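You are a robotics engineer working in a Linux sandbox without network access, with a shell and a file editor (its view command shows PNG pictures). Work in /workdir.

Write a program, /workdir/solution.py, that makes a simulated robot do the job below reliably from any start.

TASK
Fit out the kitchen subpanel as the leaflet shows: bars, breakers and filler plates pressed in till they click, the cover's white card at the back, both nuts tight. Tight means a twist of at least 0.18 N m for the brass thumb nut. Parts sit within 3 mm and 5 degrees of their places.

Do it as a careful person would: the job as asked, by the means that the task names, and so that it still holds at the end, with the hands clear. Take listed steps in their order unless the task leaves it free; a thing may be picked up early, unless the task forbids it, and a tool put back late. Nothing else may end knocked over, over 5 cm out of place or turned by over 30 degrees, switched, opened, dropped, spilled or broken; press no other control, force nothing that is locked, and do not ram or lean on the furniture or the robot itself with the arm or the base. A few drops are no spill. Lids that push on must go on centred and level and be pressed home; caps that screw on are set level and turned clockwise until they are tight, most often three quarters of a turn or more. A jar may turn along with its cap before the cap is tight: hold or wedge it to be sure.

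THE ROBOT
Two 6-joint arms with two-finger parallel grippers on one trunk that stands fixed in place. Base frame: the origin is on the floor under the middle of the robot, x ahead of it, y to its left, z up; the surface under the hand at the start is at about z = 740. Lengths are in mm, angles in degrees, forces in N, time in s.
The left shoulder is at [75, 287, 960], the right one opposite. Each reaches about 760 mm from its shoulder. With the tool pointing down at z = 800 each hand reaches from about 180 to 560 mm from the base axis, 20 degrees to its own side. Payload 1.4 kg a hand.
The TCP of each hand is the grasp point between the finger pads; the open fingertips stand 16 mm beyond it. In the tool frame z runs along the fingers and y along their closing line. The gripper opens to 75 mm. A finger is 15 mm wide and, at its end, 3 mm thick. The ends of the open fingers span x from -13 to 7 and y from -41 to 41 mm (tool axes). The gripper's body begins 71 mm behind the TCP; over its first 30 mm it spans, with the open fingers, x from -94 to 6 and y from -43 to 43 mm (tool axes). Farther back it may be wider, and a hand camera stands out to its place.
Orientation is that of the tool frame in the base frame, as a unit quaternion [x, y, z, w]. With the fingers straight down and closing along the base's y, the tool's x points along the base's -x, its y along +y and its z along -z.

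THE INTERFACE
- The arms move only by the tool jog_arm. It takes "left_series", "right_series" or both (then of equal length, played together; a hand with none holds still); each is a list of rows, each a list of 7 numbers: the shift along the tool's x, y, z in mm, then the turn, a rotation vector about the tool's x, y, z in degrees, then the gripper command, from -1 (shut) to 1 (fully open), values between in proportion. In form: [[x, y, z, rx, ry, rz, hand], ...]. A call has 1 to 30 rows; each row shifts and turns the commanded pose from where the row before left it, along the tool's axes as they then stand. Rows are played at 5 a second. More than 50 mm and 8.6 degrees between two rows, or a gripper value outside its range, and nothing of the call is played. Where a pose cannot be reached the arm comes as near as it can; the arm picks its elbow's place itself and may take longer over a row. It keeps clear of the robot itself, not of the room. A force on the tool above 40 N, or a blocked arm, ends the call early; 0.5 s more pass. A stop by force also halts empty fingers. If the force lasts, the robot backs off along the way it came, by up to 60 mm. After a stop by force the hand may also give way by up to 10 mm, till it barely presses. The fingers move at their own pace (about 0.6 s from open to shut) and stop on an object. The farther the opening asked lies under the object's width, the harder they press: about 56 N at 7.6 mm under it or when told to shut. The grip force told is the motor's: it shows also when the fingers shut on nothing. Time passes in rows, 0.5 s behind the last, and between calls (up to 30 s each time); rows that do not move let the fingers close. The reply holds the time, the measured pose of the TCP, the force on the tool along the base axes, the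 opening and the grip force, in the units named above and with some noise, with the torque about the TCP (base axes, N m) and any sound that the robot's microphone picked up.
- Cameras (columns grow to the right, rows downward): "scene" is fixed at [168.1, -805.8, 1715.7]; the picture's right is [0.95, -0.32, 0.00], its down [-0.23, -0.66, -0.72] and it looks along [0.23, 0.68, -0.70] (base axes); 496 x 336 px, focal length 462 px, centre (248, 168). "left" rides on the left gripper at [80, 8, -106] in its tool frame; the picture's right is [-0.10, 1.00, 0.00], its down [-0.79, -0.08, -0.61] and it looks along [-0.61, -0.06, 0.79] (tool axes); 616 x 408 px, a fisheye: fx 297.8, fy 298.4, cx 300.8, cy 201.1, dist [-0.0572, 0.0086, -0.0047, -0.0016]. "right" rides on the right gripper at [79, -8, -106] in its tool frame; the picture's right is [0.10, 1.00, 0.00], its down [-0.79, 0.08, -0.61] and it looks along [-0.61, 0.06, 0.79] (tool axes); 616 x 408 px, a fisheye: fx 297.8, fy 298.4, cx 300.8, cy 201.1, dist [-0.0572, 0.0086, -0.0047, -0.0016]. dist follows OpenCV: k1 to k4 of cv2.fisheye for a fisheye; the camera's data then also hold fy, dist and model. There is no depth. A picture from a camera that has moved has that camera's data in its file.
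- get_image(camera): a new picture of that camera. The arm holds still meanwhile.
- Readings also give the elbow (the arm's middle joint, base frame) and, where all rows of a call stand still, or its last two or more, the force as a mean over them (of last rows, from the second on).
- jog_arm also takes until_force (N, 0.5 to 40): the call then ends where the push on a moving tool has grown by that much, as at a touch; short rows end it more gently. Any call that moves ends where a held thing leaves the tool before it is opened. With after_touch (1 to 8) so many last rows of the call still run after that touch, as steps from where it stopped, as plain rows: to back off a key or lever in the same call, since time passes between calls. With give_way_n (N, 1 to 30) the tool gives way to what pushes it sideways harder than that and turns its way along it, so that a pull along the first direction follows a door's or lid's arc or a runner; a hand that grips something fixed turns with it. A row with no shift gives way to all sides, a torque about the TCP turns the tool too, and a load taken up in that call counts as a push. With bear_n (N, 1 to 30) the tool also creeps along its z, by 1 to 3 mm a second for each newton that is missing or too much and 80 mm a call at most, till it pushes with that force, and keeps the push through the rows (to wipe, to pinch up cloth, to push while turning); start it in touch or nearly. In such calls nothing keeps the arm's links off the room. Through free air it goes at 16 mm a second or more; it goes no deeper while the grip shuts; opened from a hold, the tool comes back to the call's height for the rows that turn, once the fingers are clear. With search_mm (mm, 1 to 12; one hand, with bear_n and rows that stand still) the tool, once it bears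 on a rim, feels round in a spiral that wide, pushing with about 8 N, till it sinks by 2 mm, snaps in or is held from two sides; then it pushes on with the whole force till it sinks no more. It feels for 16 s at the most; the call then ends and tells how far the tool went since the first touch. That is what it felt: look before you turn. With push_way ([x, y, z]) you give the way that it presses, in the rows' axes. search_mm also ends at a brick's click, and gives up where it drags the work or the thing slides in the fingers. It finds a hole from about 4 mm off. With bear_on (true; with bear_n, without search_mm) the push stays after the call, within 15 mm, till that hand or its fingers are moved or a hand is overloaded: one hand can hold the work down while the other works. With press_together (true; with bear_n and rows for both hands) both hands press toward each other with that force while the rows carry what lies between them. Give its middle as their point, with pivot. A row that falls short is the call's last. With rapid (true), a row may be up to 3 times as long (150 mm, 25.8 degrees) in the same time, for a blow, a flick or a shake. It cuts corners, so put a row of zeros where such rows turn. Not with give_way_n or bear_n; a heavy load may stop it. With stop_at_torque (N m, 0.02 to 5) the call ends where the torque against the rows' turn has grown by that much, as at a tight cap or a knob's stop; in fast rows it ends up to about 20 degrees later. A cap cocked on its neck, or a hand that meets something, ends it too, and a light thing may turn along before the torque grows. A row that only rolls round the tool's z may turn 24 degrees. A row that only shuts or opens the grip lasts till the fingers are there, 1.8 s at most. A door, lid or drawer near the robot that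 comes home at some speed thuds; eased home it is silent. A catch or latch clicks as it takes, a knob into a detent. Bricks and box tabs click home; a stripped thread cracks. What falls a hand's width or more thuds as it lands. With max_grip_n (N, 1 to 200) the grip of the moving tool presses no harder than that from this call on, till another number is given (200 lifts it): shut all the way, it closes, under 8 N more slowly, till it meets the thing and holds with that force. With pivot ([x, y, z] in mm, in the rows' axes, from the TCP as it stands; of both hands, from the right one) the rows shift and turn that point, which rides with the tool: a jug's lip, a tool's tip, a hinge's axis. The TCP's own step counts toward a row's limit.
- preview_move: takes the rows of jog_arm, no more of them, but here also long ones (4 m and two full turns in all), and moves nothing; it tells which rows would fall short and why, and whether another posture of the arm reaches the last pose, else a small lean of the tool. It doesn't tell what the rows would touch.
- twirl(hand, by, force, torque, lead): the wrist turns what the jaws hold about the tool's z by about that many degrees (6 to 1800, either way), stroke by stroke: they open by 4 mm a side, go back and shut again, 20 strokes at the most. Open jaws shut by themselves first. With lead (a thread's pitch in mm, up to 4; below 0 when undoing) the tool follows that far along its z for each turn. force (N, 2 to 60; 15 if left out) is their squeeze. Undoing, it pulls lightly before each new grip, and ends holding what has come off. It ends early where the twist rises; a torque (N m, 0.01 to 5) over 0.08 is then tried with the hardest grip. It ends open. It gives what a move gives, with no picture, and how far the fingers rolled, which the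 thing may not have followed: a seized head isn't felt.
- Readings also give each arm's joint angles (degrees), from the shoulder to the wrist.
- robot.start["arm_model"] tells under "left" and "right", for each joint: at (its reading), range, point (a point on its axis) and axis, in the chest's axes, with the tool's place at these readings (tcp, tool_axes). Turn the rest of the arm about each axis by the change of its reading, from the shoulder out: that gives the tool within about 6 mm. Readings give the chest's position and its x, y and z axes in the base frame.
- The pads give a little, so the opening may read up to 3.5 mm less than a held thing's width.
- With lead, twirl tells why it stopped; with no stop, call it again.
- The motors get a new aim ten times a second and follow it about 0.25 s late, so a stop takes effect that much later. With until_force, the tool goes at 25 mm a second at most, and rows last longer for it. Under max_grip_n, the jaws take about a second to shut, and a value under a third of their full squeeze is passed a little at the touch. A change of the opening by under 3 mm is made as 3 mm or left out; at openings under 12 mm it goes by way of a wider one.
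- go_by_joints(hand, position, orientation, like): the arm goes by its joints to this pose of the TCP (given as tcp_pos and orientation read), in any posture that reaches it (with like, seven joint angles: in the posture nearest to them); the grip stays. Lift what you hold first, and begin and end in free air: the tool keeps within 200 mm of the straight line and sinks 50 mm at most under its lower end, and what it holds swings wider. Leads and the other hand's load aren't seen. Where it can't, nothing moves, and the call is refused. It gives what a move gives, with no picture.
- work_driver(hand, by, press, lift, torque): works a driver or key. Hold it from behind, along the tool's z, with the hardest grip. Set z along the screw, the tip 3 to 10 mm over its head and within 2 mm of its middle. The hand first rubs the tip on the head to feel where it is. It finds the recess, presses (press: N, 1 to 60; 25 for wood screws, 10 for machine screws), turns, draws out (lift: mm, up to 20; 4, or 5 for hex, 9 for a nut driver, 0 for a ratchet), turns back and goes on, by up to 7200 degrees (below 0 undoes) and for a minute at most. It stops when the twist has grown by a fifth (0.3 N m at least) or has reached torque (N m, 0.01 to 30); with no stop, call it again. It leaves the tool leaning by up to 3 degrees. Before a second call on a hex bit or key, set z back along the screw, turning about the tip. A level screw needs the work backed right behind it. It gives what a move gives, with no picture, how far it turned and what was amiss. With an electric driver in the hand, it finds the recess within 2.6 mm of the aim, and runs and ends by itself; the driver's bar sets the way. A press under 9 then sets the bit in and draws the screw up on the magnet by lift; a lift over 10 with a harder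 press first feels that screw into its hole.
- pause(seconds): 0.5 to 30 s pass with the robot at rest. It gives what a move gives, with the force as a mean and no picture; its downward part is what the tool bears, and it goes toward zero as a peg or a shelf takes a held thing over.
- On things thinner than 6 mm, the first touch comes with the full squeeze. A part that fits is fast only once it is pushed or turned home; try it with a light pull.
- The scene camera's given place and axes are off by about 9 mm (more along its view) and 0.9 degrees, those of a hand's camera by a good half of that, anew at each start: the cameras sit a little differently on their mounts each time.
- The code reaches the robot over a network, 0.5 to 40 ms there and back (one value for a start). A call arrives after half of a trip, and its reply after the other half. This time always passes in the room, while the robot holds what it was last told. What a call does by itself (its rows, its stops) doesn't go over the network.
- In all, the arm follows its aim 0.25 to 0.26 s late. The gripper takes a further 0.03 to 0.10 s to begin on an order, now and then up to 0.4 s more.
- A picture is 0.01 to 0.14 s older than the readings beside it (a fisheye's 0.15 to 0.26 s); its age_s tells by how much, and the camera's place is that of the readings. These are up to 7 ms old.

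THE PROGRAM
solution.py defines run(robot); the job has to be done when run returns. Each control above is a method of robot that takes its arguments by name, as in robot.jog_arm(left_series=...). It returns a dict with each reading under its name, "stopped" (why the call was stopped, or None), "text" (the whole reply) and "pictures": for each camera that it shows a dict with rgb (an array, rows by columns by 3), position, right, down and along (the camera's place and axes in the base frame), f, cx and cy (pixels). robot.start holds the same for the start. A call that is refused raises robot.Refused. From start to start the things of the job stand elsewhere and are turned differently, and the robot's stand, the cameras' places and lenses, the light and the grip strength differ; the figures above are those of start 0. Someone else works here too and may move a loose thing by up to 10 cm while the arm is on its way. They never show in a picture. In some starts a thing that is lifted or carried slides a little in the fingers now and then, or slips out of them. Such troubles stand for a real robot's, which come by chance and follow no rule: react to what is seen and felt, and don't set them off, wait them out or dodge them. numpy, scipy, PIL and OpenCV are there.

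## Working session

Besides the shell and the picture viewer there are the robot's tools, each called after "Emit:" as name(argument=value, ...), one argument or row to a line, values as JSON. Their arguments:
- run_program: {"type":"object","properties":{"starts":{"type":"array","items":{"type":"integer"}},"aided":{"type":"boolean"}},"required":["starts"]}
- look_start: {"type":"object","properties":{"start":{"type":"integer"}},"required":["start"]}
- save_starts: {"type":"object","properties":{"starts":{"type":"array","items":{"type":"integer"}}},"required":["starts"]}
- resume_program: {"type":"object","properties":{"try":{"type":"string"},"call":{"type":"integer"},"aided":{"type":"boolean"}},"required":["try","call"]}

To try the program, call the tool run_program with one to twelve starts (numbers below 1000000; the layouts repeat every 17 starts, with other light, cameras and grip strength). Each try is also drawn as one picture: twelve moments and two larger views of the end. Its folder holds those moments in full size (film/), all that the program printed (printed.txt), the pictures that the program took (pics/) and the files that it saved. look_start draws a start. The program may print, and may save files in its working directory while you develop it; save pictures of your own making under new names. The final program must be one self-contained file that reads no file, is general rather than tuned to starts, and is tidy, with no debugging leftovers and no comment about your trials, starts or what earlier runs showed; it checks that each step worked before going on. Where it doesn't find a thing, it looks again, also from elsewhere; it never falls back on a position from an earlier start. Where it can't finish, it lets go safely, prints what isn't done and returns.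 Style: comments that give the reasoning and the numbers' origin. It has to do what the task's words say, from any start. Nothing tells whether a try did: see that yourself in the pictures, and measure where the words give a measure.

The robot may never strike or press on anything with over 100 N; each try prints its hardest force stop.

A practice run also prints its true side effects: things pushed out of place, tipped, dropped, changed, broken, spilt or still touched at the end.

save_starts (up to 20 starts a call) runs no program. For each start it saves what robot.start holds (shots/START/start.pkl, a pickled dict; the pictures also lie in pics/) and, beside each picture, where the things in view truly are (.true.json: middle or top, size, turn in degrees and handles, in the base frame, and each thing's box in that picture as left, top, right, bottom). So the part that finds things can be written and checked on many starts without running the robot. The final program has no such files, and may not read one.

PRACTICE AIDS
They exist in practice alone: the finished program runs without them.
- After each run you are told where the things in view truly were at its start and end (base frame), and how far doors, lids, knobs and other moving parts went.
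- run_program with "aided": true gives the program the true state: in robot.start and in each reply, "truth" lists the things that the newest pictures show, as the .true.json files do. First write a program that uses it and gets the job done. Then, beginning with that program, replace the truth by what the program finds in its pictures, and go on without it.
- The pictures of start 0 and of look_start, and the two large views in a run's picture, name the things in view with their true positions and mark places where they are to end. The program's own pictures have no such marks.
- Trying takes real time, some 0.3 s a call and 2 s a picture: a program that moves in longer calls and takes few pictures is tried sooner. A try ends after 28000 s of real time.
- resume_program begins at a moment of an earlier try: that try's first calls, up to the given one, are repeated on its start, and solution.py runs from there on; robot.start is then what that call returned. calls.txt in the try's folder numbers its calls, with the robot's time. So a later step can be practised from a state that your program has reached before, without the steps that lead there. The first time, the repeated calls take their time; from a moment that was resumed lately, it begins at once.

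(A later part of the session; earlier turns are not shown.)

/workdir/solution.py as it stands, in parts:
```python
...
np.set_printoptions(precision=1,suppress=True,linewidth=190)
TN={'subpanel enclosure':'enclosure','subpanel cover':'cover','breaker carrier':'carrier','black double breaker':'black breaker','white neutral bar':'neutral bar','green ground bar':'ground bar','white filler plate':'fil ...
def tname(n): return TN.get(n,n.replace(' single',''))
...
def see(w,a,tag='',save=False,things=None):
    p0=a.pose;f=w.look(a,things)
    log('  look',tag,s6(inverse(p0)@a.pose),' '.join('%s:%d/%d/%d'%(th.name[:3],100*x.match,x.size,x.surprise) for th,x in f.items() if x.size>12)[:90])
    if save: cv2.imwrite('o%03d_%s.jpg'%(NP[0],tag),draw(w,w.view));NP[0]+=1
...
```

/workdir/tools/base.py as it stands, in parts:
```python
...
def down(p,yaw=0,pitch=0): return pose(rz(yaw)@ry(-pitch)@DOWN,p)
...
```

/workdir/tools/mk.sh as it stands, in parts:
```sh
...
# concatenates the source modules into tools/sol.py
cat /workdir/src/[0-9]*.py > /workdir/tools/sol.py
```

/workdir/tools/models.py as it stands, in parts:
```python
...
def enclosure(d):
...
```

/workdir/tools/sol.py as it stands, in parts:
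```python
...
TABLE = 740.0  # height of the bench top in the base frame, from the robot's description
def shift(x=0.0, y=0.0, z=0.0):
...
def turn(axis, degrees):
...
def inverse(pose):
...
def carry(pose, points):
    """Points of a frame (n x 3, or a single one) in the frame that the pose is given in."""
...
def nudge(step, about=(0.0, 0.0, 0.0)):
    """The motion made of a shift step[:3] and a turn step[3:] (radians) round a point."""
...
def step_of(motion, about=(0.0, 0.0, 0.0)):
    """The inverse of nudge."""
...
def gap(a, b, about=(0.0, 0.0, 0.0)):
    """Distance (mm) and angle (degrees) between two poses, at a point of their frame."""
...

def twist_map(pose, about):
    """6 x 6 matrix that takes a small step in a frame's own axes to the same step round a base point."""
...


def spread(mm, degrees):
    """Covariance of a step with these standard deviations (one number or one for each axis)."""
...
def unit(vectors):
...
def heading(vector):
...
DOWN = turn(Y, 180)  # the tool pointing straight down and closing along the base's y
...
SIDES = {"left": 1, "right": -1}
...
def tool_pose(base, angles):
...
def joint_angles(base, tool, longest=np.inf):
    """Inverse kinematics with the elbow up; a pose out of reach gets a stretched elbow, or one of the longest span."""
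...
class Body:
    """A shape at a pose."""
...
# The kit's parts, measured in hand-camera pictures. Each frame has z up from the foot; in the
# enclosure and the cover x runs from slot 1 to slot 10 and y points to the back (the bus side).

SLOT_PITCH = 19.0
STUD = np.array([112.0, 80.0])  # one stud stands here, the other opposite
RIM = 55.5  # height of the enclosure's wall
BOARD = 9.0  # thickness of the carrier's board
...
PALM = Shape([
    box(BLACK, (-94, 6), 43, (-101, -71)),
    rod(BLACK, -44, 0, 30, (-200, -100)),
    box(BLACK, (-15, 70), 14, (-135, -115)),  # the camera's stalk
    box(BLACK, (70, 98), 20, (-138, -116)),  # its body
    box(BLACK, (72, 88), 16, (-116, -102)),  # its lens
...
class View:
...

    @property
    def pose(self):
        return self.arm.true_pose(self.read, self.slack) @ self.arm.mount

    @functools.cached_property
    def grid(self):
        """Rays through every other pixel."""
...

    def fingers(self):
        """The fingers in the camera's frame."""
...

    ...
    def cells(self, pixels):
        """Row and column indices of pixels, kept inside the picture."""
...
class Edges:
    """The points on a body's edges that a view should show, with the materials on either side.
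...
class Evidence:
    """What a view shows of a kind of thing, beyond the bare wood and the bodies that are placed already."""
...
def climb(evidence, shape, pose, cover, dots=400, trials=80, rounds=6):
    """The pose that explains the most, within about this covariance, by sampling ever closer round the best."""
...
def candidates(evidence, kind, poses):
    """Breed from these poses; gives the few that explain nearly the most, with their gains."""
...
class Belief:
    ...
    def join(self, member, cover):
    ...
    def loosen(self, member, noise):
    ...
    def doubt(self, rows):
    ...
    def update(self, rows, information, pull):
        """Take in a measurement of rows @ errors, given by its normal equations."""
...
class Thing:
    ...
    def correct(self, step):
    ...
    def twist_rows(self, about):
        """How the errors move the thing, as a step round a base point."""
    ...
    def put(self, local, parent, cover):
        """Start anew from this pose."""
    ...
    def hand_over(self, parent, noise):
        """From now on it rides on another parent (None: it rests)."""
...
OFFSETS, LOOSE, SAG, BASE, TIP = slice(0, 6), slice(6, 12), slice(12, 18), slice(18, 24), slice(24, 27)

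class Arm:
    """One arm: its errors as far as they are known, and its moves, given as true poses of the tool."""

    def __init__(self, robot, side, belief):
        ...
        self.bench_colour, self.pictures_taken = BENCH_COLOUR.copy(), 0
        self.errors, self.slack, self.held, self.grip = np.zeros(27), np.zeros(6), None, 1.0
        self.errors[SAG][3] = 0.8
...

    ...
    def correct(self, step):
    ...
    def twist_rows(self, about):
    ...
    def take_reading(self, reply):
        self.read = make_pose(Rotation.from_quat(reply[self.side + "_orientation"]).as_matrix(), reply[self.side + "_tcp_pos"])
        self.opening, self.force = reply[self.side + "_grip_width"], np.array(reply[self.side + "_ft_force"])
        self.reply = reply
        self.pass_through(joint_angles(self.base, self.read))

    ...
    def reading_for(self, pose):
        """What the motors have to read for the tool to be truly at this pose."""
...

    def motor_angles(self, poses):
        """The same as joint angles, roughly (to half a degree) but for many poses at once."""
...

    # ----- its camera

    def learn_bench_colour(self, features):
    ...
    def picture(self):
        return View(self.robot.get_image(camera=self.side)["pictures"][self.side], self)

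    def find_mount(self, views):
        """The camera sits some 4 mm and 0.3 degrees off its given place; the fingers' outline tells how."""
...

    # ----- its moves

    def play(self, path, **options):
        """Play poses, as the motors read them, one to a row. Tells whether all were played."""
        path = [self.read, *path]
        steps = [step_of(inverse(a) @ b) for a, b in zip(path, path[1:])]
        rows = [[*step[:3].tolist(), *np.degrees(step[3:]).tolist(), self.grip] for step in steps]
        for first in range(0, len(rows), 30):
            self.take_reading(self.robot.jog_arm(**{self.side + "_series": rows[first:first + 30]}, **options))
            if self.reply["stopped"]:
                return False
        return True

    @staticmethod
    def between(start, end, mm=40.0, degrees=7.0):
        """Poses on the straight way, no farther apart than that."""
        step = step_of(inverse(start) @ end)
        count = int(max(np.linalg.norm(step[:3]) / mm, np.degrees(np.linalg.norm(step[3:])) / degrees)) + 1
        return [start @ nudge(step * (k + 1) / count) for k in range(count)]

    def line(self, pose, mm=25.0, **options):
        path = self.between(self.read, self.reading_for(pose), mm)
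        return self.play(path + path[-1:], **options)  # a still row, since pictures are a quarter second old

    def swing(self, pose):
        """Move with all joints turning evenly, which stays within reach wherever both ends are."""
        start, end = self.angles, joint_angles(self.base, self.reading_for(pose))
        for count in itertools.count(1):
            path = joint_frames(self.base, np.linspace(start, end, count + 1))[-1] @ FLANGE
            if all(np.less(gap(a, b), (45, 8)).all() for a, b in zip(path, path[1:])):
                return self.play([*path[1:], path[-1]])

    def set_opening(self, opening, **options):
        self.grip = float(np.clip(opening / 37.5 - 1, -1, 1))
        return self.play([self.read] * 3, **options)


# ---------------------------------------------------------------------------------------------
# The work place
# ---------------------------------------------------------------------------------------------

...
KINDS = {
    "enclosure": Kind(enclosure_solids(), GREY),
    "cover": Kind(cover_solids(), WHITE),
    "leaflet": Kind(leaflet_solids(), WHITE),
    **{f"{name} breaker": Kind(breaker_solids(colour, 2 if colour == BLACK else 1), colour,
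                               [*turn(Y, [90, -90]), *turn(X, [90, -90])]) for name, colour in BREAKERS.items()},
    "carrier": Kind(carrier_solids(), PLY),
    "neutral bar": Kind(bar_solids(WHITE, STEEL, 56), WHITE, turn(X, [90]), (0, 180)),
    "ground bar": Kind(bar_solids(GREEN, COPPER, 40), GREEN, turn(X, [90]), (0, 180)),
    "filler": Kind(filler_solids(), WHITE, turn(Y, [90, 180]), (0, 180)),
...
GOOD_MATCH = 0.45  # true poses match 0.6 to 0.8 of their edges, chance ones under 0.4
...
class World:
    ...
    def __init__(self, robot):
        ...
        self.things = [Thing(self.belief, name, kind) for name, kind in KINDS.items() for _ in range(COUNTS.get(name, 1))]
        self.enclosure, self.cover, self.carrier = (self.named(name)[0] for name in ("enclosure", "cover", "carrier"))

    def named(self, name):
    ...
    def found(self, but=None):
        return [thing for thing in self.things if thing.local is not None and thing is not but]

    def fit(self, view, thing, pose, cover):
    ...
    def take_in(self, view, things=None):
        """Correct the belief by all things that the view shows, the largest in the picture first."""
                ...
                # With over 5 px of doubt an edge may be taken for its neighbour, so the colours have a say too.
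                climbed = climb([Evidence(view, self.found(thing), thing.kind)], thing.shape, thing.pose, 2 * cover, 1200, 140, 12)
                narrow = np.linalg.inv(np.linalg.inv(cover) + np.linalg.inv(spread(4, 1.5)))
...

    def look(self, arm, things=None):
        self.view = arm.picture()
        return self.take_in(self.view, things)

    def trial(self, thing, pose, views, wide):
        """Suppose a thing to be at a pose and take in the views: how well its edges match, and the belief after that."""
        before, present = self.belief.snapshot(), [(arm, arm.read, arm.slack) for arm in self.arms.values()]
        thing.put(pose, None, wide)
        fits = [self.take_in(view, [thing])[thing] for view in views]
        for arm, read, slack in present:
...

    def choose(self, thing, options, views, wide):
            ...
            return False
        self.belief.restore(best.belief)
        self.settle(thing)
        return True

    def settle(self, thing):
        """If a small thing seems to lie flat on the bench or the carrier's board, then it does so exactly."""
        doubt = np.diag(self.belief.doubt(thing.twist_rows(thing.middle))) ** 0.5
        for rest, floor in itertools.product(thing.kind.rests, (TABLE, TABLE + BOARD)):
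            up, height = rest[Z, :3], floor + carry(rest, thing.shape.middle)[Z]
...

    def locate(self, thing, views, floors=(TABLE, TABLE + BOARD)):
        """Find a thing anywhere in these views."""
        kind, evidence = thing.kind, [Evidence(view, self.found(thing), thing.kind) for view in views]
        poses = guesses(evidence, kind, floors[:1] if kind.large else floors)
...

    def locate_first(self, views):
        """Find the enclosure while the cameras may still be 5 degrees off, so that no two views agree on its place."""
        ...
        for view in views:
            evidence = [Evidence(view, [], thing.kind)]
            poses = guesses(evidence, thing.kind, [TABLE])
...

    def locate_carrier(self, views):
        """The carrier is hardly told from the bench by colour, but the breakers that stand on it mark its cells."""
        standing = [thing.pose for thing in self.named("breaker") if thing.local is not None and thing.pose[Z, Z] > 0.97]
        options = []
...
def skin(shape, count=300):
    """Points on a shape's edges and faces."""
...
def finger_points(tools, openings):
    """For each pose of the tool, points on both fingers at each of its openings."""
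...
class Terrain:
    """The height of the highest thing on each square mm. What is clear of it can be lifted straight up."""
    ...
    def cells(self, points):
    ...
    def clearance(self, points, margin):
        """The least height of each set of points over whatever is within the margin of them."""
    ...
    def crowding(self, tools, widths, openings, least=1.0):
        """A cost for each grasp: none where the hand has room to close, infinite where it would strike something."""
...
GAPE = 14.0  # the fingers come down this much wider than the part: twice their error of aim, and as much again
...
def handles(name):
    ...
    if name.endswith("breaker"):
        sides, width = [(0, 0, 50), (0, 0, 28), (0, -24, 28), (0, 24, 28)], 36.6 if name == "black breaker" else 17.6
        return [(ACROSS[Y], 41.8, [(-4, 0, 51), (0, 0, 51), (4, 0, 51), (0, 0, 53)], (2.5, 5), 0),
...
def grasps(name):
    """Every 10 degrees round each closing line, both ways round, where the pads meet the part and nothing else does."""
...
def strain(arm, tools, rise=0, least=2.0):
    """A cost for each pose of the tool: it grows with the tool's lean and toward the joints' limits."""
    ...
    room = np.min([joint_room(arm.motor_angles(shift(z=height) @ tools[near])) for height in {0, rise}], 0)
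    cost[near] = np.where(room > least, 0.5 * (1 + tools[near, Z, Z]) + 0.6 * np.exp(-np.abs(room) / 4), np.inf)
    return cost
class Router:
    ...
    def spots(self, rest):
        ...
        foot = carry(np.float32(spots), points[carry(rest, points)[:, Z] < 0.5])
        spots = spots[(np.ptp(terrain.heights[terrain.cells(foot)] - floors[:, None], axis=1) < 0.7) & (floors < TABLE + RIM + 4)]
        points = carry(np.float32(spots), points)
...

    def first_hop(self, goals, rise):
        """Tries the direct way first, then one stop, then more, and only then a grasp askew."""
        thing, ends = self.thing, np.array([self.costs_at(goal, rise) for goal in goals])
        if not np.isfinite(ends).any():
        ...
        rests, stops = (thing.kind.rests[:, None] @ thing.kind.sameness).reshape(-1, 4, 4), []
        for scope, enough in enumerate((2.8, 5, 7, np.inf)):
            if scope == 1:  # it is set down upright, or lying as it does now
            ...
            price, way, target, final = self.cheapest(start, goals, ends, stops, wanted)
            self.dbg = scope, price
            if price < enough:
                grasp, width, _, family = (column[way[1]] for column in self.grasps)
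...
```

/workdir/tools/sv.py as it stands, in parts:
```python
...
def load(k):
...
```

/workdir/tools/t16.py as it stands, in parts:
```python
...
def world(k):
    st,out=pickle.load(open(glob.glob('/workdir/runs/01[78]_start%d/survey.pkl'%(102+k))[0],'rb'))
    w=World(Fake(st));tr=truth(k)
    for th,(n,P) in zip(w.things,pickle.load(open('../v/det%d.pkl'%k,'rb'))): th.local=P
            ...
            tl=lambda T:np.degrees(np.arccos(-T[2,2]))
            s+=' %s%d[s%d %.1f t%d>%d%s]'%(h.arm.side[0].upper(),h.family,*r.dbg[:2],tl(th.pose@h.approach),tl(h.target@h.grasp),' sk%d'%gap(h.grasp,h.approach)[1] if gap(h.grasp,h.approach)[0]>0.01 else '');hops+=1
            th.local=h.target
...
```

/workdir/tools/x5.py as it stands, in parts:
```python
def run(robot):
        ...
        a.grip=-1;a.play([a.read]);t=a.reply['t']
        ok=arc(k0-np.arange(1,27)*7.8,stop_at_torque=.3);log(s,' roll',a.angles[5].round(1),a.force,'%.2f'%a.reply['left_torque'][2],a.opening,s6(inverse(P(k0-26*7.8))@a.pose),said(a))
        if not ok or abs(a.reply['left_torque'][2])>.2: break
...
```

```bash
cd /workdir; python3 - <<'E'
def sub(f,a,b):
    s=open(f).read();assert s.count(a)==1,(f,a,s.count(a));open(f,'w').write(s.replace(a,b))
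f='src/80_plan.py'
sub(f,"(np.ptp(terrain.heights[terrain.cells(foot)] - floors[:, None], axis=1) < 0.7)","(np.abs(terrain.heights[terrain.cells(foot)] - floors[:, None]).max(1) < 0.7)")
sub(f,"            self.dbg = scope, price\n","")
sub(f,"cost[near] = np.where(room > least, 0.5 * (1 + tools[near, Z, Z]) + 0.6 * np.exp(-np.abs(room) / 4), np.inf)","cost[near] = np.where(room > least, (1 + tools[near, Z, Z]) + 0.6 * np.exp(-np.abs(room) / 4), np.inf)")
sub(f,"np.array([self.costs_at(goal, rise) for goal in goals])","np.array([2 * self.costs_at(goal, rise) for goal in goals])")
sub(f,"(2.8, 5, 7, np.inf)","(3, 5.5, 8, np.inf)")

f='src/50_belief.py'
sub(f,'''    @property
    def middle(self):''','''    @property
    def root(self):
        return self.parent.root if isinstance(self.parent, Thing) else self

    @property
    def middle(self):''')

f='src/60_arm.py'
s=open(f).read()
i=s.index('    # ----- its moves')
s=s[:i]+'''    # ----- its moves

    def play(self, path, **options):
        """Play poses, as the motors read them, one to a row. Tells whether all were played."""
        path = [self.read, *path]
        steps = [step_of(inverse(a) @ b) for a, b in zip(path, path[1:])]
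        rows = [[*step[:3].tolist(), *np.degrees(step[3:]).tolist(), self.grip] for step in steps]
        for first in range(0, len(rows), 30):
            reply = self.robot.jog_arm(**{self.side + "_series": rows[first:first + 30]}, **options)
            self.take_reading(reply)
            self.clicked |= "snap" in reply["text"]
            if self.held and self.opening < 4:
                raise Setback(f"the {self.held.name} slipped out of the fingers")
            if reply["stopped"]:
                if "torque" in reply["stopped"] and "stop_at_torque" in options:
                    return False
                raise Setback(reply["stopped"])
        return True

    def follow(self, poses, mm=25.0, **options):
        """Move the tool through these true poses, straight from one to the next."""
        poses = [pose for a, b in zip([self.pose, *poses], poses) for pose in between(a, b, mm, 7.6)]
        reads = [self.read, *map(self.reading_for, poses)]
        path = [read for a, b in zip(reads, reads[1:]) for read in between(a, b, 48, 8.4)]
        return self.play(path + path[-1:], **options)  # a still row, since pictures are a quarter second old

    def line(self, pose, mm=25.0):
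        self.follow([pose], mm)

    def home_in(self, pose, tolerance, tries=3):
        """The soft joints leave the tool up to 5 mm off; each further move takes out most of what is left."""
        for _ in range(tries):
            if np.less(gap(self.pose, pose), (tolerance, 1.5)).all():
                break
            self.line(pose)
        return gap(self.pose, pose)[0]

    def swing_angles(self, poses, mm):
        """Joint angles, row by row, that turn evenly from pose to pose, which stays within reach all the way."""
        rows = [self.angles]
        for pose in poses:
            start, end = rows[-1], joint_angles(self.base, self.reading_for(pose))
            tools = tool_pose(self.base, np.linspace(start, end, 21))
            largest = np.max([gap(a, b) for a, b in zip(tools, tools[1:])], 0)
            rows += list(np.linspace(start, end, int(20 * max(largest / (mm, mm / 5.6))) + 2)[1:])
        return np.array(rows)

    def set_opening(self, opening, wait=True):
        self.grip = float(np.clip(opening / 37.5 - 1, -1, 1))
        if wait:
            self.play([self.read])

    def bear(self, force, seconds):
        """Creep straight down, or up, till the tool presses with that force."""
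        self.play([self.read] * round(5 * seconds), bear_n=force, push_way=(-self.pose[Z, :3]).tolist())

    def outline(self):
        """Points on the hand and its load, in the tool's frame."""
        points = [skin(PALM, 500), finger_points(np.eye(4)[None], np.array([[self.opening, 37.5 * (self.grip + 1)]]))[0]]
        return np.vstack(points + [carry(self.held.local, skin(self.held.shape))] if self.held else points)


'''
s=s.replace("self.errors, self.slack, self.held, self.grip = np.zeros(27), np.zeros(6), None, 1.0","self.errors, self.slack = np.zeros(27), np.zeros(6)\n        self.held, self.grip, self.clicked = None, 1.0, False")
s=s.replace('''class Arm:
''','''class Setback(Exception):
    """A step did not go as planned. The part is then looked at, and planned for, anew."""


class Arm:
''')
s=s.replace('''        self.opening, self.force = reply[self.side + "_grip_width"], np.array(reply[self.side + "_ft_force"])
        self.reply = reply
''','''        self.opening = reply[self.side + "_grip_width"]
''')
s=s.replace('''    # ----- its camera
''','''    def rough_poses(self, angles):
        """The inverse of motor_angles."""
        return tool_pose(self.base @ nudge(self.errors[BASE]), angles + self.errors[OFFSETS])

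    # ----- its camera
''')
open(f,'w').write(s)

sub('src/10_geometry.py','''def twist_map(pose, about):''','''def between(start, end, mm, degrees):
    """Poses on the straight way to the end, no farther apart than that."""
    count = int(max(np.divide(gap(start, end), (mm, degrees)))) + 1
    return list(start @ nudge(np.outer(np.arange(1, count + 1) / count, step_of(inverse(start) @ end))))


def twist_map(pose, about):''')

f='src/70_world.py'
s=open(f).read()
import re
s=re.sub(r"        self\.dbg\.append\(.*\n","",s)
s=s.replace('''        self.enclosure, self.cover, self.carrier = (''','''        self.lost, self.view = set(self.things), None  # things that have to be looked for; the latest picture
        self.enclosure, self.cover, self.carrier = (''')
s=s.replace('''        return [thing for thing in self.things if thing.local is not None and thing is not but]
''','''        return [thing for thing in self.things if thing.root not in self.lost and thing is not but]

    def evidence(self, thing, views):
        return [Evidence(view, [other for other in self.found(thing) if other.root is not thing], thing.kind) for view in views]
''')
s=s.replace("climb([Evidence(view, self.found(thing), thing.kind)], thing.shape","climb(self.evidence(thing, [view]), thing.shape")
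s=s.replace('''    def look(self, arm, things=None):
        self.view = arm.picture()
        return self.take_in(self.view, things)
''','''    def look(self, arm):
        """Take a picture in, follow what has shifted a little, and note what is gone from its place."""
        self.view = arm.picture()
        if arm.held and arm.held not in self.lost:
            self.belief.loosen(arm.held, spread(0.3, 0.4))
            self.follow(arm.held)
        fits = self.take_in(self.view)
        for thing, fit in fits.items():
            if thing.root is thing and fit.size > 20 and fit.match < 0.4:
                if self.follow(thing):
                    fits.update(self.take_in(self.view, [thing]))
                elif fit.match < 0.33:
                    self.lost.add(thing)
        return fits

    def follow(self, thing):
        """Adopt a pose some mm away if that matches the latest picture clearly better."""
        tight, wide = (self.fit(self.view, thing, thing.pose, spread(mm, np.degrees(mm / thing.shape.radius))) for mm in (0.5, 4))
        if wide.match < max(tight.match + 0.07, 0.5) or wide.size < tight.size / 2:
            return False
        thing.correct(wide.step)
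        self.belief.loosen(thing, spread(2, np.degrees(2 / thing.shape.radius)))
        return True
''')
s=s.replace('''        thing.put(pose, None, wide)
        fits =''','''        thing.put(pose if thing.parent is None else inverse(thing.parent.pose) @ pose, thing.parent, wide)
        fits =''')
s=s.replace('''        self.belief.restore(best.belief)
        self.settle(thing)
        return True
''','''        self.belief.restore(best.belief)
        self.lost.discard(thing)
        self.settle(thing)
        return True
''')
s=s.replace('''        doubt = np.diag(self.belief.doubt(thing.twist_rows(thing.middle))) ** 0.5
        for rest, floor in itertools.product(thing.kind.rests, (TABLE, TABLE + BOARD)):''','''        doubt = np.diag(self.belief.doubt(thing.twist_rows(thing.middle))) ** 0.5
        for rest, floor in itertools.product(thing.kind.rests, (TABLE, TABLE + BOARD) if thing.parent is None else ()):''')
s=s.replace("kind, evidence = thing.kind, [Evidence(view, self.found(thing), thing.kind) for view in views]","kind, evidence = thing.kind, self.evidence(thing, views)")
s=s.replace("evidence = [Evidence(view, [], thing.kind)]","evidence = self.evidence(thing, [view])")
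s=s.replace('''        self.belief.restore(best.belief)
        return best.match > GOOD_MATCH
''','''        if best.match > GOOD_MATCH:
            self.belief.restore(best.belief)
            self.lost.discard(thing)
''')
s=s.replace('''    def locate_first(self, views):''','''    def reconsider(self, thing):
        """Seen from close by, is it perhaps turned otherwise than was thought? Tells whether it shows at all."""
        kind, pose, views = thing.kind, thing.pose, [self.view]
        options = candidates(self.evidence(thing, views), kind, np.array([pose, *pose @ kind.turns]))
        kept = self.trial(thing, pose, views, kind.slack / 16)
        rivals = [self.trial(thing, rival, views, kind.slack / 16) for rival, _ in options]
        best = max(rivals, key=lambda trial: trial.match)
        if best.match > max(kept.match + 0.04, GOOD_MATCH) and best.size > kept.size / 2:
            self.belief.restore(best.belief)
            self.lost.discard(thing)
        return thing not in self.lost

    def locate_first(self, views):''')
s=s.replace("if thing.local is not None and thing.pose[Z, Z] > 0.97]","if thing not in self.lost and thing.pose[Z, Z] > 0.97]")
open(f,'w').write(s)
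E
cat > src/85_handle.py <<'E'
# ---------------------------------------------------------------------------------------------
# Moving about, looking for things, taking and leaving them
# ---------------------------------------------------------------------------------------------

CRUISE = 850.0  # the lowest point of hand and load travels this high; the tallest parts stand up to 822
# The left hand's views of the bench, mirrored for the right: heading and distance from the shoulder, roll, lean.
SURVEY = [(-45, 330, 0, 5), (-35, 370, 80, 20), (-20, 420, 0, -20), (-10, 300, 0, 5), (-15, 370, -80, 20),
          (20, 370, 80, 20), (30, 330, 0, 5)]


def posture(arm, direction, distance, roll=0, lean=0, height=0):
    side = SIDES[arm.side]
    return arm.base @ turn(Z, side * direction) @ shift(distance, 0, height) @ turn(Z, side * roll) @ turn(Y, lean) @ DOWN


class Handler(World):
    def __init__(self, robot):
        super().__init__(robot)
        self.active = set(self.arms.values())  # the arms that are not parked

    # ----- free moves

    def raised(self, arm, tool):
        return shift(z=max(CRUISE - carry(tool, arm.outline())[:, Z].min(), 0)) @ tool

    def rise(self, arm):
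        top = self.raised(arm, arm.pose)
        if top[Z, 3] > arm.pose[Z, 3] + 12:
            arm.line(top)

    def swing(self, arm, tool):
        """Go up, and over to above this pose, by the first of ever wider detours that is clear."""
        self.rise(arm)
        terrain, outline = Terrain([thing for thing in self.found() if thing.root is not arm.held]), arm.outline()[::3]
        ends, routes = [arm.pose, self.raised(arm, tool)], []
        for up, back in ((0, 0), (50, 0), (40, 70), (100, 70), (60, 140), (60, -60)):
            vias = [shift(*back * unit(arm.base[:2, 3] - end[:2, 3]), up) @ end for end in ends if up]
            angles = arm.swing_angles(vias + ends[1:], 25 if arm.held is self.cover else 44)
            clear = terrain.clearance(carry(arm.rough_poses(angles), outline), terrain.WIDE)
            routes.append((min(clear.min() - min(clear[0], clear[-1], 20) + 5, 0), angles))
            if routes[-1][0] == 0:
                break
        path = tool_pose(arm.base, max(routes, key=lambda route: route[0])[1])
        arm.play([*path[1:], path[-1]])

    def park(self, arm):
        if arm in self.active:
            self.swing(arm, posture(arm, 30, 260))
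            self.active.discard(arm)

    def travel(self, arm, tool):
        for other in self.active - {arm}:
            self.park(other)
        self.active.add(arm)
        self.swing(arm, tool)

    # ----- finding things

    def tour(self, arm, scatter=0.0):
        views, random = [], np.random.default_rng(round(10 * scatter))
        for values in SURVEY[:: -1 if arm not in self.active else 1]:
            self.travel(arm, posture(arm, *values + scatter * random.uniform(-1, 1, 4) * (10, 30, 25, 10), -40 * scatter))
            views.append(arm.picture())
        return views

    def survey(self):
        """Look over the whole bench with both hands, and again from other places while anything is missing."""
        for scatter in (0, 0.7, 1):
            views = []
            for arm in self.arms.values():
                if not arm.held:
                    views += self.tour(arm, scatter)
                    if arm.mount is arm.given_mount:
                        arm.find_mount(views[-4:])
            if self.enclosure.local is None:
                self.locate_first(views)
            for thing in self.things:
                if thing in self.lost and self.enclosure.local is not None:
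                    self.find_in(thing, views)
            if not self.lost - {self.carrier, *self.named("leaflet")} and (scatter or not self.lost):
                return

    def find_in(self, thing, views):
        if thing is self.carrier and self.locate_carrier(views):
            return True
        floors = (0, BOARD) if thing.local is None else (0, BOARD, BOARD, RIM)  # what was dropped may lie on the panel
        return self.locate(thing, views, TABLE + np.array(floors))

    def views_of(self, point, arm):
        """Three views of a place from about 300 mm. A loaded hand keeps its bearing, so as not to swing the load."""
        views, out = [], point - arm.base[:3, 3]
        if arm.held:
            tools = [turn(Z, angle) @ inverse(arm.base) @ self.raised(arm, arm.pose) for angle in (0, 10, -10)]
            tools = [shift(z=50) @ arm.base @ tool for tool in tools]
        else:
            lean = np.clip((np.linalg.norm(out[:2]) - 480) / 7, 0, 30)
            tools = turn(Z, heading(out)) @ turn(Y, -lean) @ turn(Z, [-60, 0, 60]) @ DOWN
            tools = shift(*point[:2], TABLE) @ tools @ shift(40, 0, -180)
        for tool in tools:
            self.travel(arm, tool)
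            self.look(arm)
            views.append(self.view)
        return views

    def nearest_arm(self, point):
        return min(self.arms.values(), key=lambda arm: (not arm.held, np.linalg.norm(point - arm.base[:3, 3])))

    def recover(self):
        """Find what is lost: near where it was last, else anywhere on the bench."""
        for thing in self.things:
            if thing in self.lost and thing.local is not None:
                views = self.views_of(thing.middle, self.nearest_arm(thing.middle))
                for lost in [other for other in self.things if other in self.lost and other.local is not None]:
                    self.find_in(lost, views)
        if self.lost - {self.carrier, *self.named("leaflet")}:
            self.survey()

    def check(self, arm):
        """Look, and give up the present step if anything has moved."""
        before = set(self.lost)
        fits = self.look(arm)
        if arm.held in self.lost and not self.reconsider(arm.held):
            self.lost.discard(arm.held)  # the fingers tell that it is still there
        if self.lost - before:
            raise Setback("not in its place: " + ", ".join(thing.name for thing in self.lost - before))
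        return fits

    # ----- taking and leaving

    def descend(self, arm, tool):
        """From above down to the pose that this function gives for a height of 0, looking on the way."""
        arm.line(tool(24))
        self.check(arm)
        arm.line(tool(4))
        arm.line(tool(0))
        if arm.home_in(tool(0), 1.6, 2) > 4.5:
            raise Setback("the hand didn't get down")

    def take(self, thing, hop):
        """Pick the thing up. Gives False, with nothing touched, if a close look shows that the plan has to change."""
        arm, planned = hop.arm, thing.pose
        arm.set_opening(hop.opening, wait=False)
        self.travel(arm, planned @ hop.approach)
        if not thing.kind.large:
            self.belief.loosen(thing, spread(1.5, 3))
        self.look(arm)
        if not thing.kind.large:
            self.reconsider(thing)
            self.settle(thing)
        if self.lost & set(self.known) or np.greater(gap(planned @ hop.approach, thing.pose @ hop.approach), (6, 8)).any():
            return False
        self.descend(arm, lambda height: shift(z=height) @ thing.pose @ hop.approach)
        # Closing, the pads centre the part and lay it along them; in their own plane it stays as it was.
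        step = step_of(inverse(arm.pose) @ thing.pose @ hop.grasp, (0, 0, 10)) * (1, 0, 1, 0, 1, 0)
        skew = gap(hop.grasp, hop.approach)[1]
        arm.set_opening(0)
        if arm.opening < 4 or abs(arm.opening + 0.7 - hop.width) > 3 + skew:
            self.belief.loosen(thing, spread(3, 5))
            arm.set_opening(hop.opening)
            raise Setback(f"the fingers didn't close on the {thing.name} as expected")
        arm.held = thing
        thing.put(nudge(step, (0, 0, 10)) @ inverse(hop.grasp), arm, spread(1.5 + skew / 6, 2.5 + skew / 4))
        self.rise(arm)
        self.check(arm)
        if skew > 5:
            self.reconsider(thing)
        return True

    def let_go(self, arm, parent=None):
        thing, arm.held = arm.held, None
        thing.hand_over(parent, spread(1, np.degrees(1.5 / thing.shape.radius)))
        arm.set_opening(arm.opening + GAPE)

    def set_down(self, arm, spot):
        thing = arm.held
        self.travel(arm, spot @ inverse(thing.local))
        self.check(arm)
        self.descend(arm, lambda height: shift(z=height) @ spot @ inverse(thing.local))
        self.let_go(arm)
        arm.line(arm.pose @ shift(z=-20))
        self.rise(arm)
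        self.look(arm)
        if thing in self.lost and not thing.kind.large:
            self.reconsider(thing)
        self.settle(thing)

    @property
    def known(self):
        return [thing for thing in self.things if thing.local is not None]


E
cat > src/90_job.py <<'E'
# ---------------------------------------------------------------------------------------------
# The job
# ---------------------------------------------------------------------------------------------

# A part's place in the enclosure's frame, and heights over it (mm): where the part is clear of its
# neighbours, where it is clear of its own pins, stab or studs, and where it rests once it has found
# them. aside is how far along x it keeps away from its neighbour on the way down.
Seat = collections.namedtuple("Seat", "name pose clear hover rests clicks aside", defaults=[0])
COVER_TOP = RIM + 2.5
BREAKER_SLOTS = {1.5: "black", 3: "red", 4: "red", 5: "yellow", 7: "blue", 8: "green", 9: "blue"}  # as the leaflet shows
FILLER_SLOTS = (6, 10)
NUT_RESTS = 5.5  # height at which a nut meets its stud's thread, whose pitch is 1 mm


def seats(way):
    """The leaflet's steps in order; way (1 or -1) is the direction in which the row of breakers grows."""
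    def slot(number, height):
        return shift((number - 5.5) * SLOT_PITCH, 0, height)

    return [
        Seat("neutral bar", shift(0, 66, 4), 26, 11, 1.3, True),
        Seat("ground bar", shift(0, -66, 4), 26, 11, 1.3, True),
        *[Seat(BREAKER_SLOTS[number] + " breaker", slot(number, 8.5), 68, 14, 1.3, True, 4 * way)
          for number in sorted(BREAKER_SLOTS)[::way]],
        Seat("cover", shift(z=RIM), 34, 20, 0, False),
        *[Seat("nut", shift(*k * STUD, COVER_TOP), 30, 17, NUT_RESTS, False) for k in (-1, 1)],
        *[Seat("filler", slot(number, COVER_TOP - 7), 22, 10, 1.3, True) for number in FILLER_SLOTS],
    ]


class Fitter(Handler):
    def offset(self, thing, place):
        """How far a part's middle is to the side of and above where it would be at a place in the enclosure."""
        off = carry(inverse(self.enclosure.pose) @ thing.pose, thing.shape.middle) - carry(place, thing.shape.middle)
        return np.linalg.norm(off[:2]), off[Z]

    def insert(self, arm, seat, place):
        """Set the held part on its seat. A light push lets its lead-in find the way; only then comes the firm one."""
        thing = arm.held

        def tool(height, aside=0):
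            return self.enclosure.pose @ shift(aside, 0, height) @ place @ inverse(thing.local)

        self.travel(arm, tool(seat.clear, seat.aside))
        self.check(arm)
        arm.line(tool(seat.clear, seat.aside))
        self.check(arm)
        if seat.aside:
            arm.home_in(tool(seat.clear, seat.aside), 2.5)
            arm.line(tool(seat.hover + 4, seat.aside))
            self.check(arm)
        arm.clicked = False
        for force in (26, 26, 30, 30, 30):
            for _ in range(4):
                arm.line(tool(seat.hover))
                self.check(arm)
                if self.offset(thing, place)[0] < 1.1 and gap(arm.pose, tool(seat.hover))[1] < 1.5:
                    break
            arm.bear(5, 1.8)
            self.belief.loosen(self.enclosure, spread([0.3, 0.3, 0], [0, 0, 0.15]))
            self.check(arm)
            aside, height = self.offset(thing, place)
            caught = aside < 2.2 and height < seat.rests + 1.8
            if caught and seat.clicks and not arm.clicked:
                arm.bear(force, 2.4)
                self.belief.loosen(self.enclosure, spread([1, 1, 0], [0, 0, 0.5]))
                arm.bear(1, 2)
            else:
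                arm.bear(1, 1.2)
            if arm.clicked if seat.clicks else caught:
                self.let_go(arm, self.enclosure)
                thing.put(place @ shift(z=0 if seat.clicks else seat.rests), self.enclosure, spread(0.6, np.degrees(0.7 / thing.shape.radius)))
                return
            arm.line(shift(z=seat.hover - height) @ arm.pose)
        raise Setback(f"the {thing.name} doesn't go home")

    def longest_stroke(self, nut):
        """The arm, and the tool's poses round a nut (in the enclosure's frame), that turn it the farthest clockwise."""
        terrain, yaws, options = Terrain(self.found(nut)), np.arange(360, 0, -7.5), []
        table = grasps("nut")
        for grasp in table.pose[(table.family == 0) & (table.pose[:, Z, Z] < -0.6)]:
            tools = shift(*nut.local[:2, 3], COVER_TOP) @ turn(Z, yaws) @ grasp
            free = terrain.crowding(self.enclosure.pose @ tools, np.full(len(yaws), 25.2), np.full(len(yaws), 25.2 + GAPE), 3) < np.inf
            for arm in self.arms.values():
                fine = free & (strain(arm, self.enclosure.pose @ tools, NUT_RESTS, 2.5) < np.inf)
                runs = np.cumprod([np.roll(fine, -k) for k in range(len(yaws) - 1)], 0).sum(0)
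                options.append((runs.max() + 10 * -grasp[Z, Z] - grasp[Z, 3] / 3, arm, np.roll(tools, -runs.argmax(), 0)[:runs.max()]))
        _, arm, tools = max(options, key=lambda option: option[0] if len(option[2]) > 3 else -99)
        if len(tools) <= 3:
            raise Setback("a stud is out of reach")
        return arm, tools[:28]

    def tighten(self, nut):
        """Turn it stroke by stroke till it is down on the cover and the twist has grown to 0.3 N m."""
        arm, stroke = self.longest_stroke(nut)

        def tools(lift=0):
            return list(self.enclosure.pose @ shift(z=lift + max(nut.local[Z, 3] - COVER_TOP, 0)) @ stroke)

        arm.set_opening(25 + GAPE, wait=False)
        self.travel(arm, tools()[0])
        self.check(arm)
        self.descend(arm, lambda height: tools(height)[0])
        degrees, spare = 7.5 * (len(stroke) - 1), 500
        for _ in range(int(3600 / degrees) + 4):
            arm.set_opening(0)
            if abs(arm.opening - 24.7) > 3:
                arm.set_opening(25 + GAPE)
                raise Setback("the fingers didn't close on the nut as expected")
            stopped = not arm.follow(tools()[1:], stop_at_torque=0.3)
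            arm.set_opening(25 + GAPE)
            reached = np.argmin([gap(arm.pose, tool)[1] for tool in tools()])
            nut.local = shift(z=-min(7.5 * reached / 360, max(nut.local[Z, 3] - COVER_TOP, 0))) @ nut.local
            self.belief.loosen(nut, spread([0, 0, 0.3], 0))
            self.check(arm)
            if nut.local[Z, 3] < COVER_TOP + 0.9:
                spare -= degrees
                if stopped and spare < 0:
                    return
            arm.follow(tools()[reached::-1])
            arm.home_in(tools()[0], 2, 1)
        raise Setback("the nut doesn't get tight")

    def bring(self, thing, seat, failures):
        """One hop toward the seat. Tells whether the part is in."""
        router = Router(self, thing, failures)
        hop = router.first_hop(self.enclosure.pose @ seat.pose @ thing.kind.sameness, seat.clear - 10)
        if hop is None and thing.name.endswith("bar") and thing.pose[Z, Z] < 0.5:
            hop = router.righting_hop()
        if hop is None:
            raise Setback(f"no way to get the {thing.name} to its place")
        if thing.parent is None:
            failures[hop.arm, hop.family] += 1
            self.take(thing, hop)
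            failures[hop.arm, hop.family] -= 1
        elif hop.final:
            places = seat.pose @ thing.kind.sameness
            self.insert(hop.arm, seat, min(places, key=lambda place: gap(self.enclosure.pose @ place, hop.target)[1]))
        else:
            self.set_down(hop.arm, hop.target)

    def install(self, seat):
        """Tells whether the seat got its part."""
        failures, setbacks, thing = collections.Counter(), 0, None
        for _ in range(24):
            try:
                if self.lost & set(self.known):
                    self.recover()
                loose = [thing for thing in self.named(seat.name) if thing.parent is None and thing not in self.lost]
                if thing is None or thing in self.lost:
                    thing = min(loose, key=lambda thing: np.linalg.norm(thing.middle - self.enclosure.middle), default=None)
                if thing is None or self.enclosure in self.lost:
                    return False
                if thing.parent is not self.enclosure:
                    self.bring(thing, seat, failures)
                if thing.parent is self.enclosure:
                    if seat.name == "nut":
                        self.tighten(thing)
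                    return True
            except Setback as setback:
                print(f"{seat.name}: {setback}")
                setbacks += 1
                for arm in self.arms.values():
                    if arm.held and arm.opening < 4:
                        self.lost.add(arm.held)
                        self.let_go(arm)
                if setbacks > 7:
                    break
        return False

    def work(self):
        """Gives the names of the parts that are not in."""
        self.survey()
        if self.enclosure in self.lost:
            return [seat.name for seat in seats(1)]
        outward = self.enclosure.middle - self.nearest_arm(self.enclosure.middle).base[:3, 3]
        steps = seats(1 if outward[:2] @ self.enclosure.pose[:2, X] > 0 else -1)
        while steps and self.install(steps[0]):
            steps.pop(0)
        return [seat.name for seat in steps]


def run(robot):
    fitter = Fitter(robot)
    missing = fitter.work()
    for arm in fitter.arms.values():
        fitter.park(arm)
    print("Not done: " + ", ".join(missing) if missing else "The subpanel is fitted out.")
E
cp tools/dev.py tools/dev_old.py
cat > tools/dev.py <<'E'
import sys,os,pickle,time,traceback,resource
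sys.path.insert(0,'/workdir/tools')
np.set_printoptions(precision=1,suppress=True,linewidth=190)
TN={'subpanel enclosure':'enclosure','subpanel cover':'cover','breaker carrier':'carrier','black double breaker':'black breaker','white neutral bar':'neutral bar','green ground bar':'ground bar','white filler plate':'filler','brass thumb nut':'nut'}
def tname(n): return TN.get(n,n.replace(' single',''))
_log=None
def log(*a):
    global _log
    if _log is None: _log=open('log.txt','a')
    print(*a,file=_log,flush=True)
def draw(w,view,z=2,things=None,fits=None):
    im=cv2.resize(view.image[...,::-1],None,fx=z,fy=z,interpolation=cv2.INTER_CUBIC)
    im=(255*(np.clip(im,0,255)/255.)**.8).astype(np.uint8);cam=inverse(view.pose)
    B={t:Body(t.shape,cam@t.pose) for t in w.found()}
    for t in things or w.found():
        e=Edges(view,B[t],[b for o,b in B.items() if o is not t]+view.fingers(),3000)
        for x,y in np.rint((e.pixels+.5)*z-.5).astype(int): im[y:y+(z+1)//2,x:x+(z+1)//2]=(255,0,255)
    return im
def s6(T,about=(0,0,0)):
    d=step_of(T,np.array(about,float));d[3:]*=57.3;return d
def tl(T): return np.degrees(np.arccos(np.clip(-T[2,2],-1,1)))
E
cat > tools/trace.py <<'E'
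# ---- dev tracing, checkpoints
class Counted:
    def __init__(s,robot): s.r,s.n,s.start,s.Refused,s.last,s.pics=robot,0,robot.start,robot.Refused,robot.start,0
    def __getattr__(s,k):
        if k.startswith('_') or k=='r': raise AttributeError(k)
        def call(**kw):
            s.n+=1;rep=getattr(s.r,k)(**kw)
            if k!='get_image':
                s.last=rep;x=[l for l in rep['text'].split('\n') if 'heard' in l or 'short' in l or 'reach' in l]
                if x or rep['stopped']: log('      ! %d'%s.n,rep['stopped'] or '',' '.join(x)[:200])
            return rep
        return call
def _ids():
    d={id(k):('KINDS[%r]'%n) for n,k in KINDS.items()};d.update({id(k.shape):('KINDS[%r].shape'%n) for n,k in KINDS.items()});return d
class _P(pickle.Pickler):
    def persistent_id(s,o):
        if isinstance(o,Counted): return 'robot'
        if isinstance(o,View): return 'None'
        if id(o) in s.ids: return s.ids[id(o)]
        if isinstance(o,type) and globals().get(o.__name__) is o and o.__module__==__name__: return o.__name__
def checkpoint(w,tag):
    with open('ck_%04d_%s.pkl'%(w.robot.n,tag.replace(' ','')),'wb') as f: p=_P(f);p.ids=_ids();p.dump(w)
def restore(path,robot):
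    class U(pickle.Unpickler):
        def persistent_load(s,i): return robot if i=='robot' else eval(i)
    if robot: robot.n=int(path.split('ck_')[1].split('_')[0])
    return U(open(path,'rb')).load()
W=[None]
def stamp(): r=W[0].robot;return '[%d t%.0f c%.0f]'%(r.n,r.last['t'],time.process_time())
def wrap(cls,name,pre=None,post=None):
    f=getattr(cls,name)
    def g(s,*a,**k):
        x=pre(s,*a,**k) if pre else None
        r=f(s,*a,**k)
        if post: post(s,x,r,*a,**k)
        return r
    setattr(cls,name,g)
def force(a): return np.array(a.robot.last[a.side+'_ft_force'])
PLACE=[None]
def post_look(w,x,f,arm):
    s=' '.join('%s:%d/%d'%(th.name[:3],100*q.match,q.size) for th,q in f.items() if q.size>15 and (q.match<.5 or th is arm.held or th is w.enclosure))
    h=''
    if arm.held: h='hand'+str(s6(x[1]@arm.held.local@shift(*arm.held.shape.middle)))
    if arm.held and PLACE[0] is not None: h+=' rel'+str(s6(inverse(w.enclosure.pose@PLACE[0])@arm.held.pose,arm.held.shape.middle))+' F'+str(force(arm).round())
    log('    look %d'%w.robot.n,arm.side[0],'d%.1f/%.1f'%gap(x[0],arm.pose),s[:100],h)
    if DRAW: cv2.imwrite('o%04d.jpg'%w.robot.n,draw(w,w.view))
    else: cv2.imwrite('o%04d.jpg'%w.robot.n,w.view.image[...,::-1])
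DRAW=os.path.exists('/workdir/v/DRAW')
wrap(World,'look',lambda w,arm:(arm.pose,arm.held and inverse(arm.held.local@shift(*arm.held.shape.middle))),post_look)
def where(t): return '%s %s yaw%.0f tilt%.0f'%(t.name,t.middle.round(),heading(t.pose[:3,0]),180-tl(t.pose)) if t.local is not None else t.name+' ?'
wrap(World,'choose',None,lambda w,x,r,th,*a:log('   choose',r,where(th)))
wrap(World,'follow',None,lambda w,x,r,th:r and log('    follow',th.name))
wrap(World,'reconsider',lambda w,th:th.pose,lambda w,x,r,th:(gap(x,th.pose)[0]>0 or not r) and log('    reconsider',r,where(th),'by %.0f/%.0f'%gap(x,th.pose,th.shape.middle)))
wrap(Router,'first_hop',lambda r,*a:time.process_time(),lambda r,x,h,*a:log('  plan %.1fs'%(time.process_time()-x),where(r.thing),h and '%s fam%d tilt%.0f>%.0f skew%.0f %s'%(h.arm.side,h.family,tl(r.thing.pose@h.approach),tl(h.target@h.grasp),gap(h.grasp,h.approach)[1],'FINAL' if h.final else str(h.target[:3,3].round())+' up%.1f'%h.target[2,2])))
wrap(Handler,'take',lambda w,th,h:log('  take',stamp()),lambda w,x,r,th,h:log('  took',r,'w%.1f/%.1f'%(h.arm.opening,h.width),r and s6(th.local@h.grasp,(0,0,10))))
wrap(Handler,'descend',None,lambda w,x,r,arm,tool:log('    down',s6(inverse(tool(0))@arm.pose),force(arm).round()))
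wrap(Handler,'set_down',lambda w,a,s:(log('  set_down',stamp()),a.held)[1],lambda w,x,r,a,s:log('  lies',where(x),s6(inverse(s)@x.pose,x.shape.middle)))
wrap(Handler,'recover',lambda w:(log(' RECOVER',stamp(),[t.name for t in w.lost]),checkpoint(w,'lost')))
wrap(Handler,'survey',lambda w:log(' SURVEY',stamp()),lambda w,x,r:log(' surveyed',stamp(),[t.name for t in w.lost],[a.errors[:6] for a in w.arms.values()]))
wrap(Arm,'bear',None,lambda a,x,r,f,s:f>6 and log('    bear',f,force(a).round(),a.clicked))
_ins=Fitter.insert
def ins(w,arm,seat,place):
    log('  insert',stamp(),'tilt%.0f'%tl(w.enclosure.pose@place@inverse(arm.held.local)));checkpoint(w,'held');PLACE[0]=place
    try: return _ins(w,arm,seat,place)
    finally: PLACE[0]=None
Fitter.insert=ins
wrap(Fitter,'install',lambda w,s:(log('INSTALL',s.name,stamp(),'%dMB'%(resource.getrusage(0).ru_maxrss/1024)),checkpoint(w,s.name)),lambda w,x,r,s:r or log('FAILED',s.name))
wrap(Fitter,'longest_stroke',lambda w,n:checkpoint(w,'turn'),lambda w,x,r,n:log('  stroke',r[0].side,len(r[1]),'tilt%.0f z%.1f'%(tl(r[1][0]),r[1][0][2,3]-COVER_TOP)))
_fol=Arm.follow
def fol(a,poses,*x,**k):
    r=_fol(a,poses,*x,**k)
    if 'stop_at_torque' in k:
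        n=min(W[0].named('nut'),key=lambda t:np.linalg.norm(t.middle-a.pose[:3,3]))
        log('    turned',r,'h%.1f'%(n.local[2,3]-COVER_TOP),'left %.0f'%gap(a.pose,poses[-1])[1],'off',(a.pose-poses[-1])[:3,3],force(a).round(),'Tz%.2f'%a.robot.last[a.side+'_torque'][2],a.opening)
    return r
Arm.follow=fol
_si=Setback.__init__
def si(s,m): log(' SETBACK',stamp(),m);_si(s,m)
Setback.__init__=si
_run=run;_init=Fitter.__init__
def init(w,robot):
    if RESUME:
        old=restore(RESUME,robot);w.__dict__.update(old.__dict__)
    else: _init(w,robot)
    W[0]=w
Fitter.__init__=init
RESUME=None
def run(robot):
    try: _run(Counted(robot));log('END',stamp())
    except Exception: log(traceback.format_exc());raise
E
cat > tools/mkd.sh <<'E'
#!/bin/bash
# solution.py = modules + dev tracing (+ extra files)
/workdir/tools/mk.sh; cat /workdir/tools/sol.py /workdir/tools/dev.py /workdir/tools/trace.py "$@" > /workdir/solution.py; python3 -c "exec(open('/workdir/solution.py').read())"
E
chmod +x tools/mkd.sh; touch v/DRAW; time tools/mkd.sh; cd tools; sed -i 's/h.family,\*r.dbg\[:2\],/h.family,/; s/%s%d\[s%d %.1f t/%s%d[t/; s/+(.. if hasattr(r,.dbg.) else .(goal).)//; s/    w=World(Fake(st));tr=truth(k)/    w=World(Fake(st));tr=truth(k);w.lost=set()/' t16.py; python3 t16.py 1 5
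```

```text
== layout 1
neutral  R0[t10>10] 0.4s
ground b R3[t49>40](479,-271,749) R0[t0>0] 0.5s
black br R1[t0>0] 0.5s
red brea R0[t0>0] 0.3s
red brea R0[t0>0] 0.1s
yellow b R0[t10>10] 0.3s
blue bre R1[t10>10] 0.3s
green br R0[t10>10] 0.3s
blue bre R0[t20>20] 0.1s
cover    L1[t0>0] 0.7s
nut      L1[t20>20] 0.9s
nut      R4[t0>0] 0.9s
filler   R0[t10>10] 0.1s
filler   R0[t20>20] 0.1s
hops 15 5s
== layout 5
neutral  L0[t30>30] 0.1s
ground b R3[t42>40](489,-189,749) R0[t10>10] 0.2s
black br L1[t0>0] 0.1s
red brea L0[t10>10] 0.1s
red brea L0[t20>20] 0.1s
yellow b R0[t30>30] 0.1s
blue bre L1[t10>10] 0.1s
green br R0[t19>19] 0.1s
blue bre R0[t10>10] 0.1s
cover    L2[t0>0] 0.1s
nut      R1[t20>20] 0.8s
nut      R4[t29>29] 0.8s
filler   R0[t19>19] 0.1s
filler   R0[t10>10] 0.1s
hops 15 3s
real	0m0.423s
user	0m0.663s
sys	0m0.042s
```

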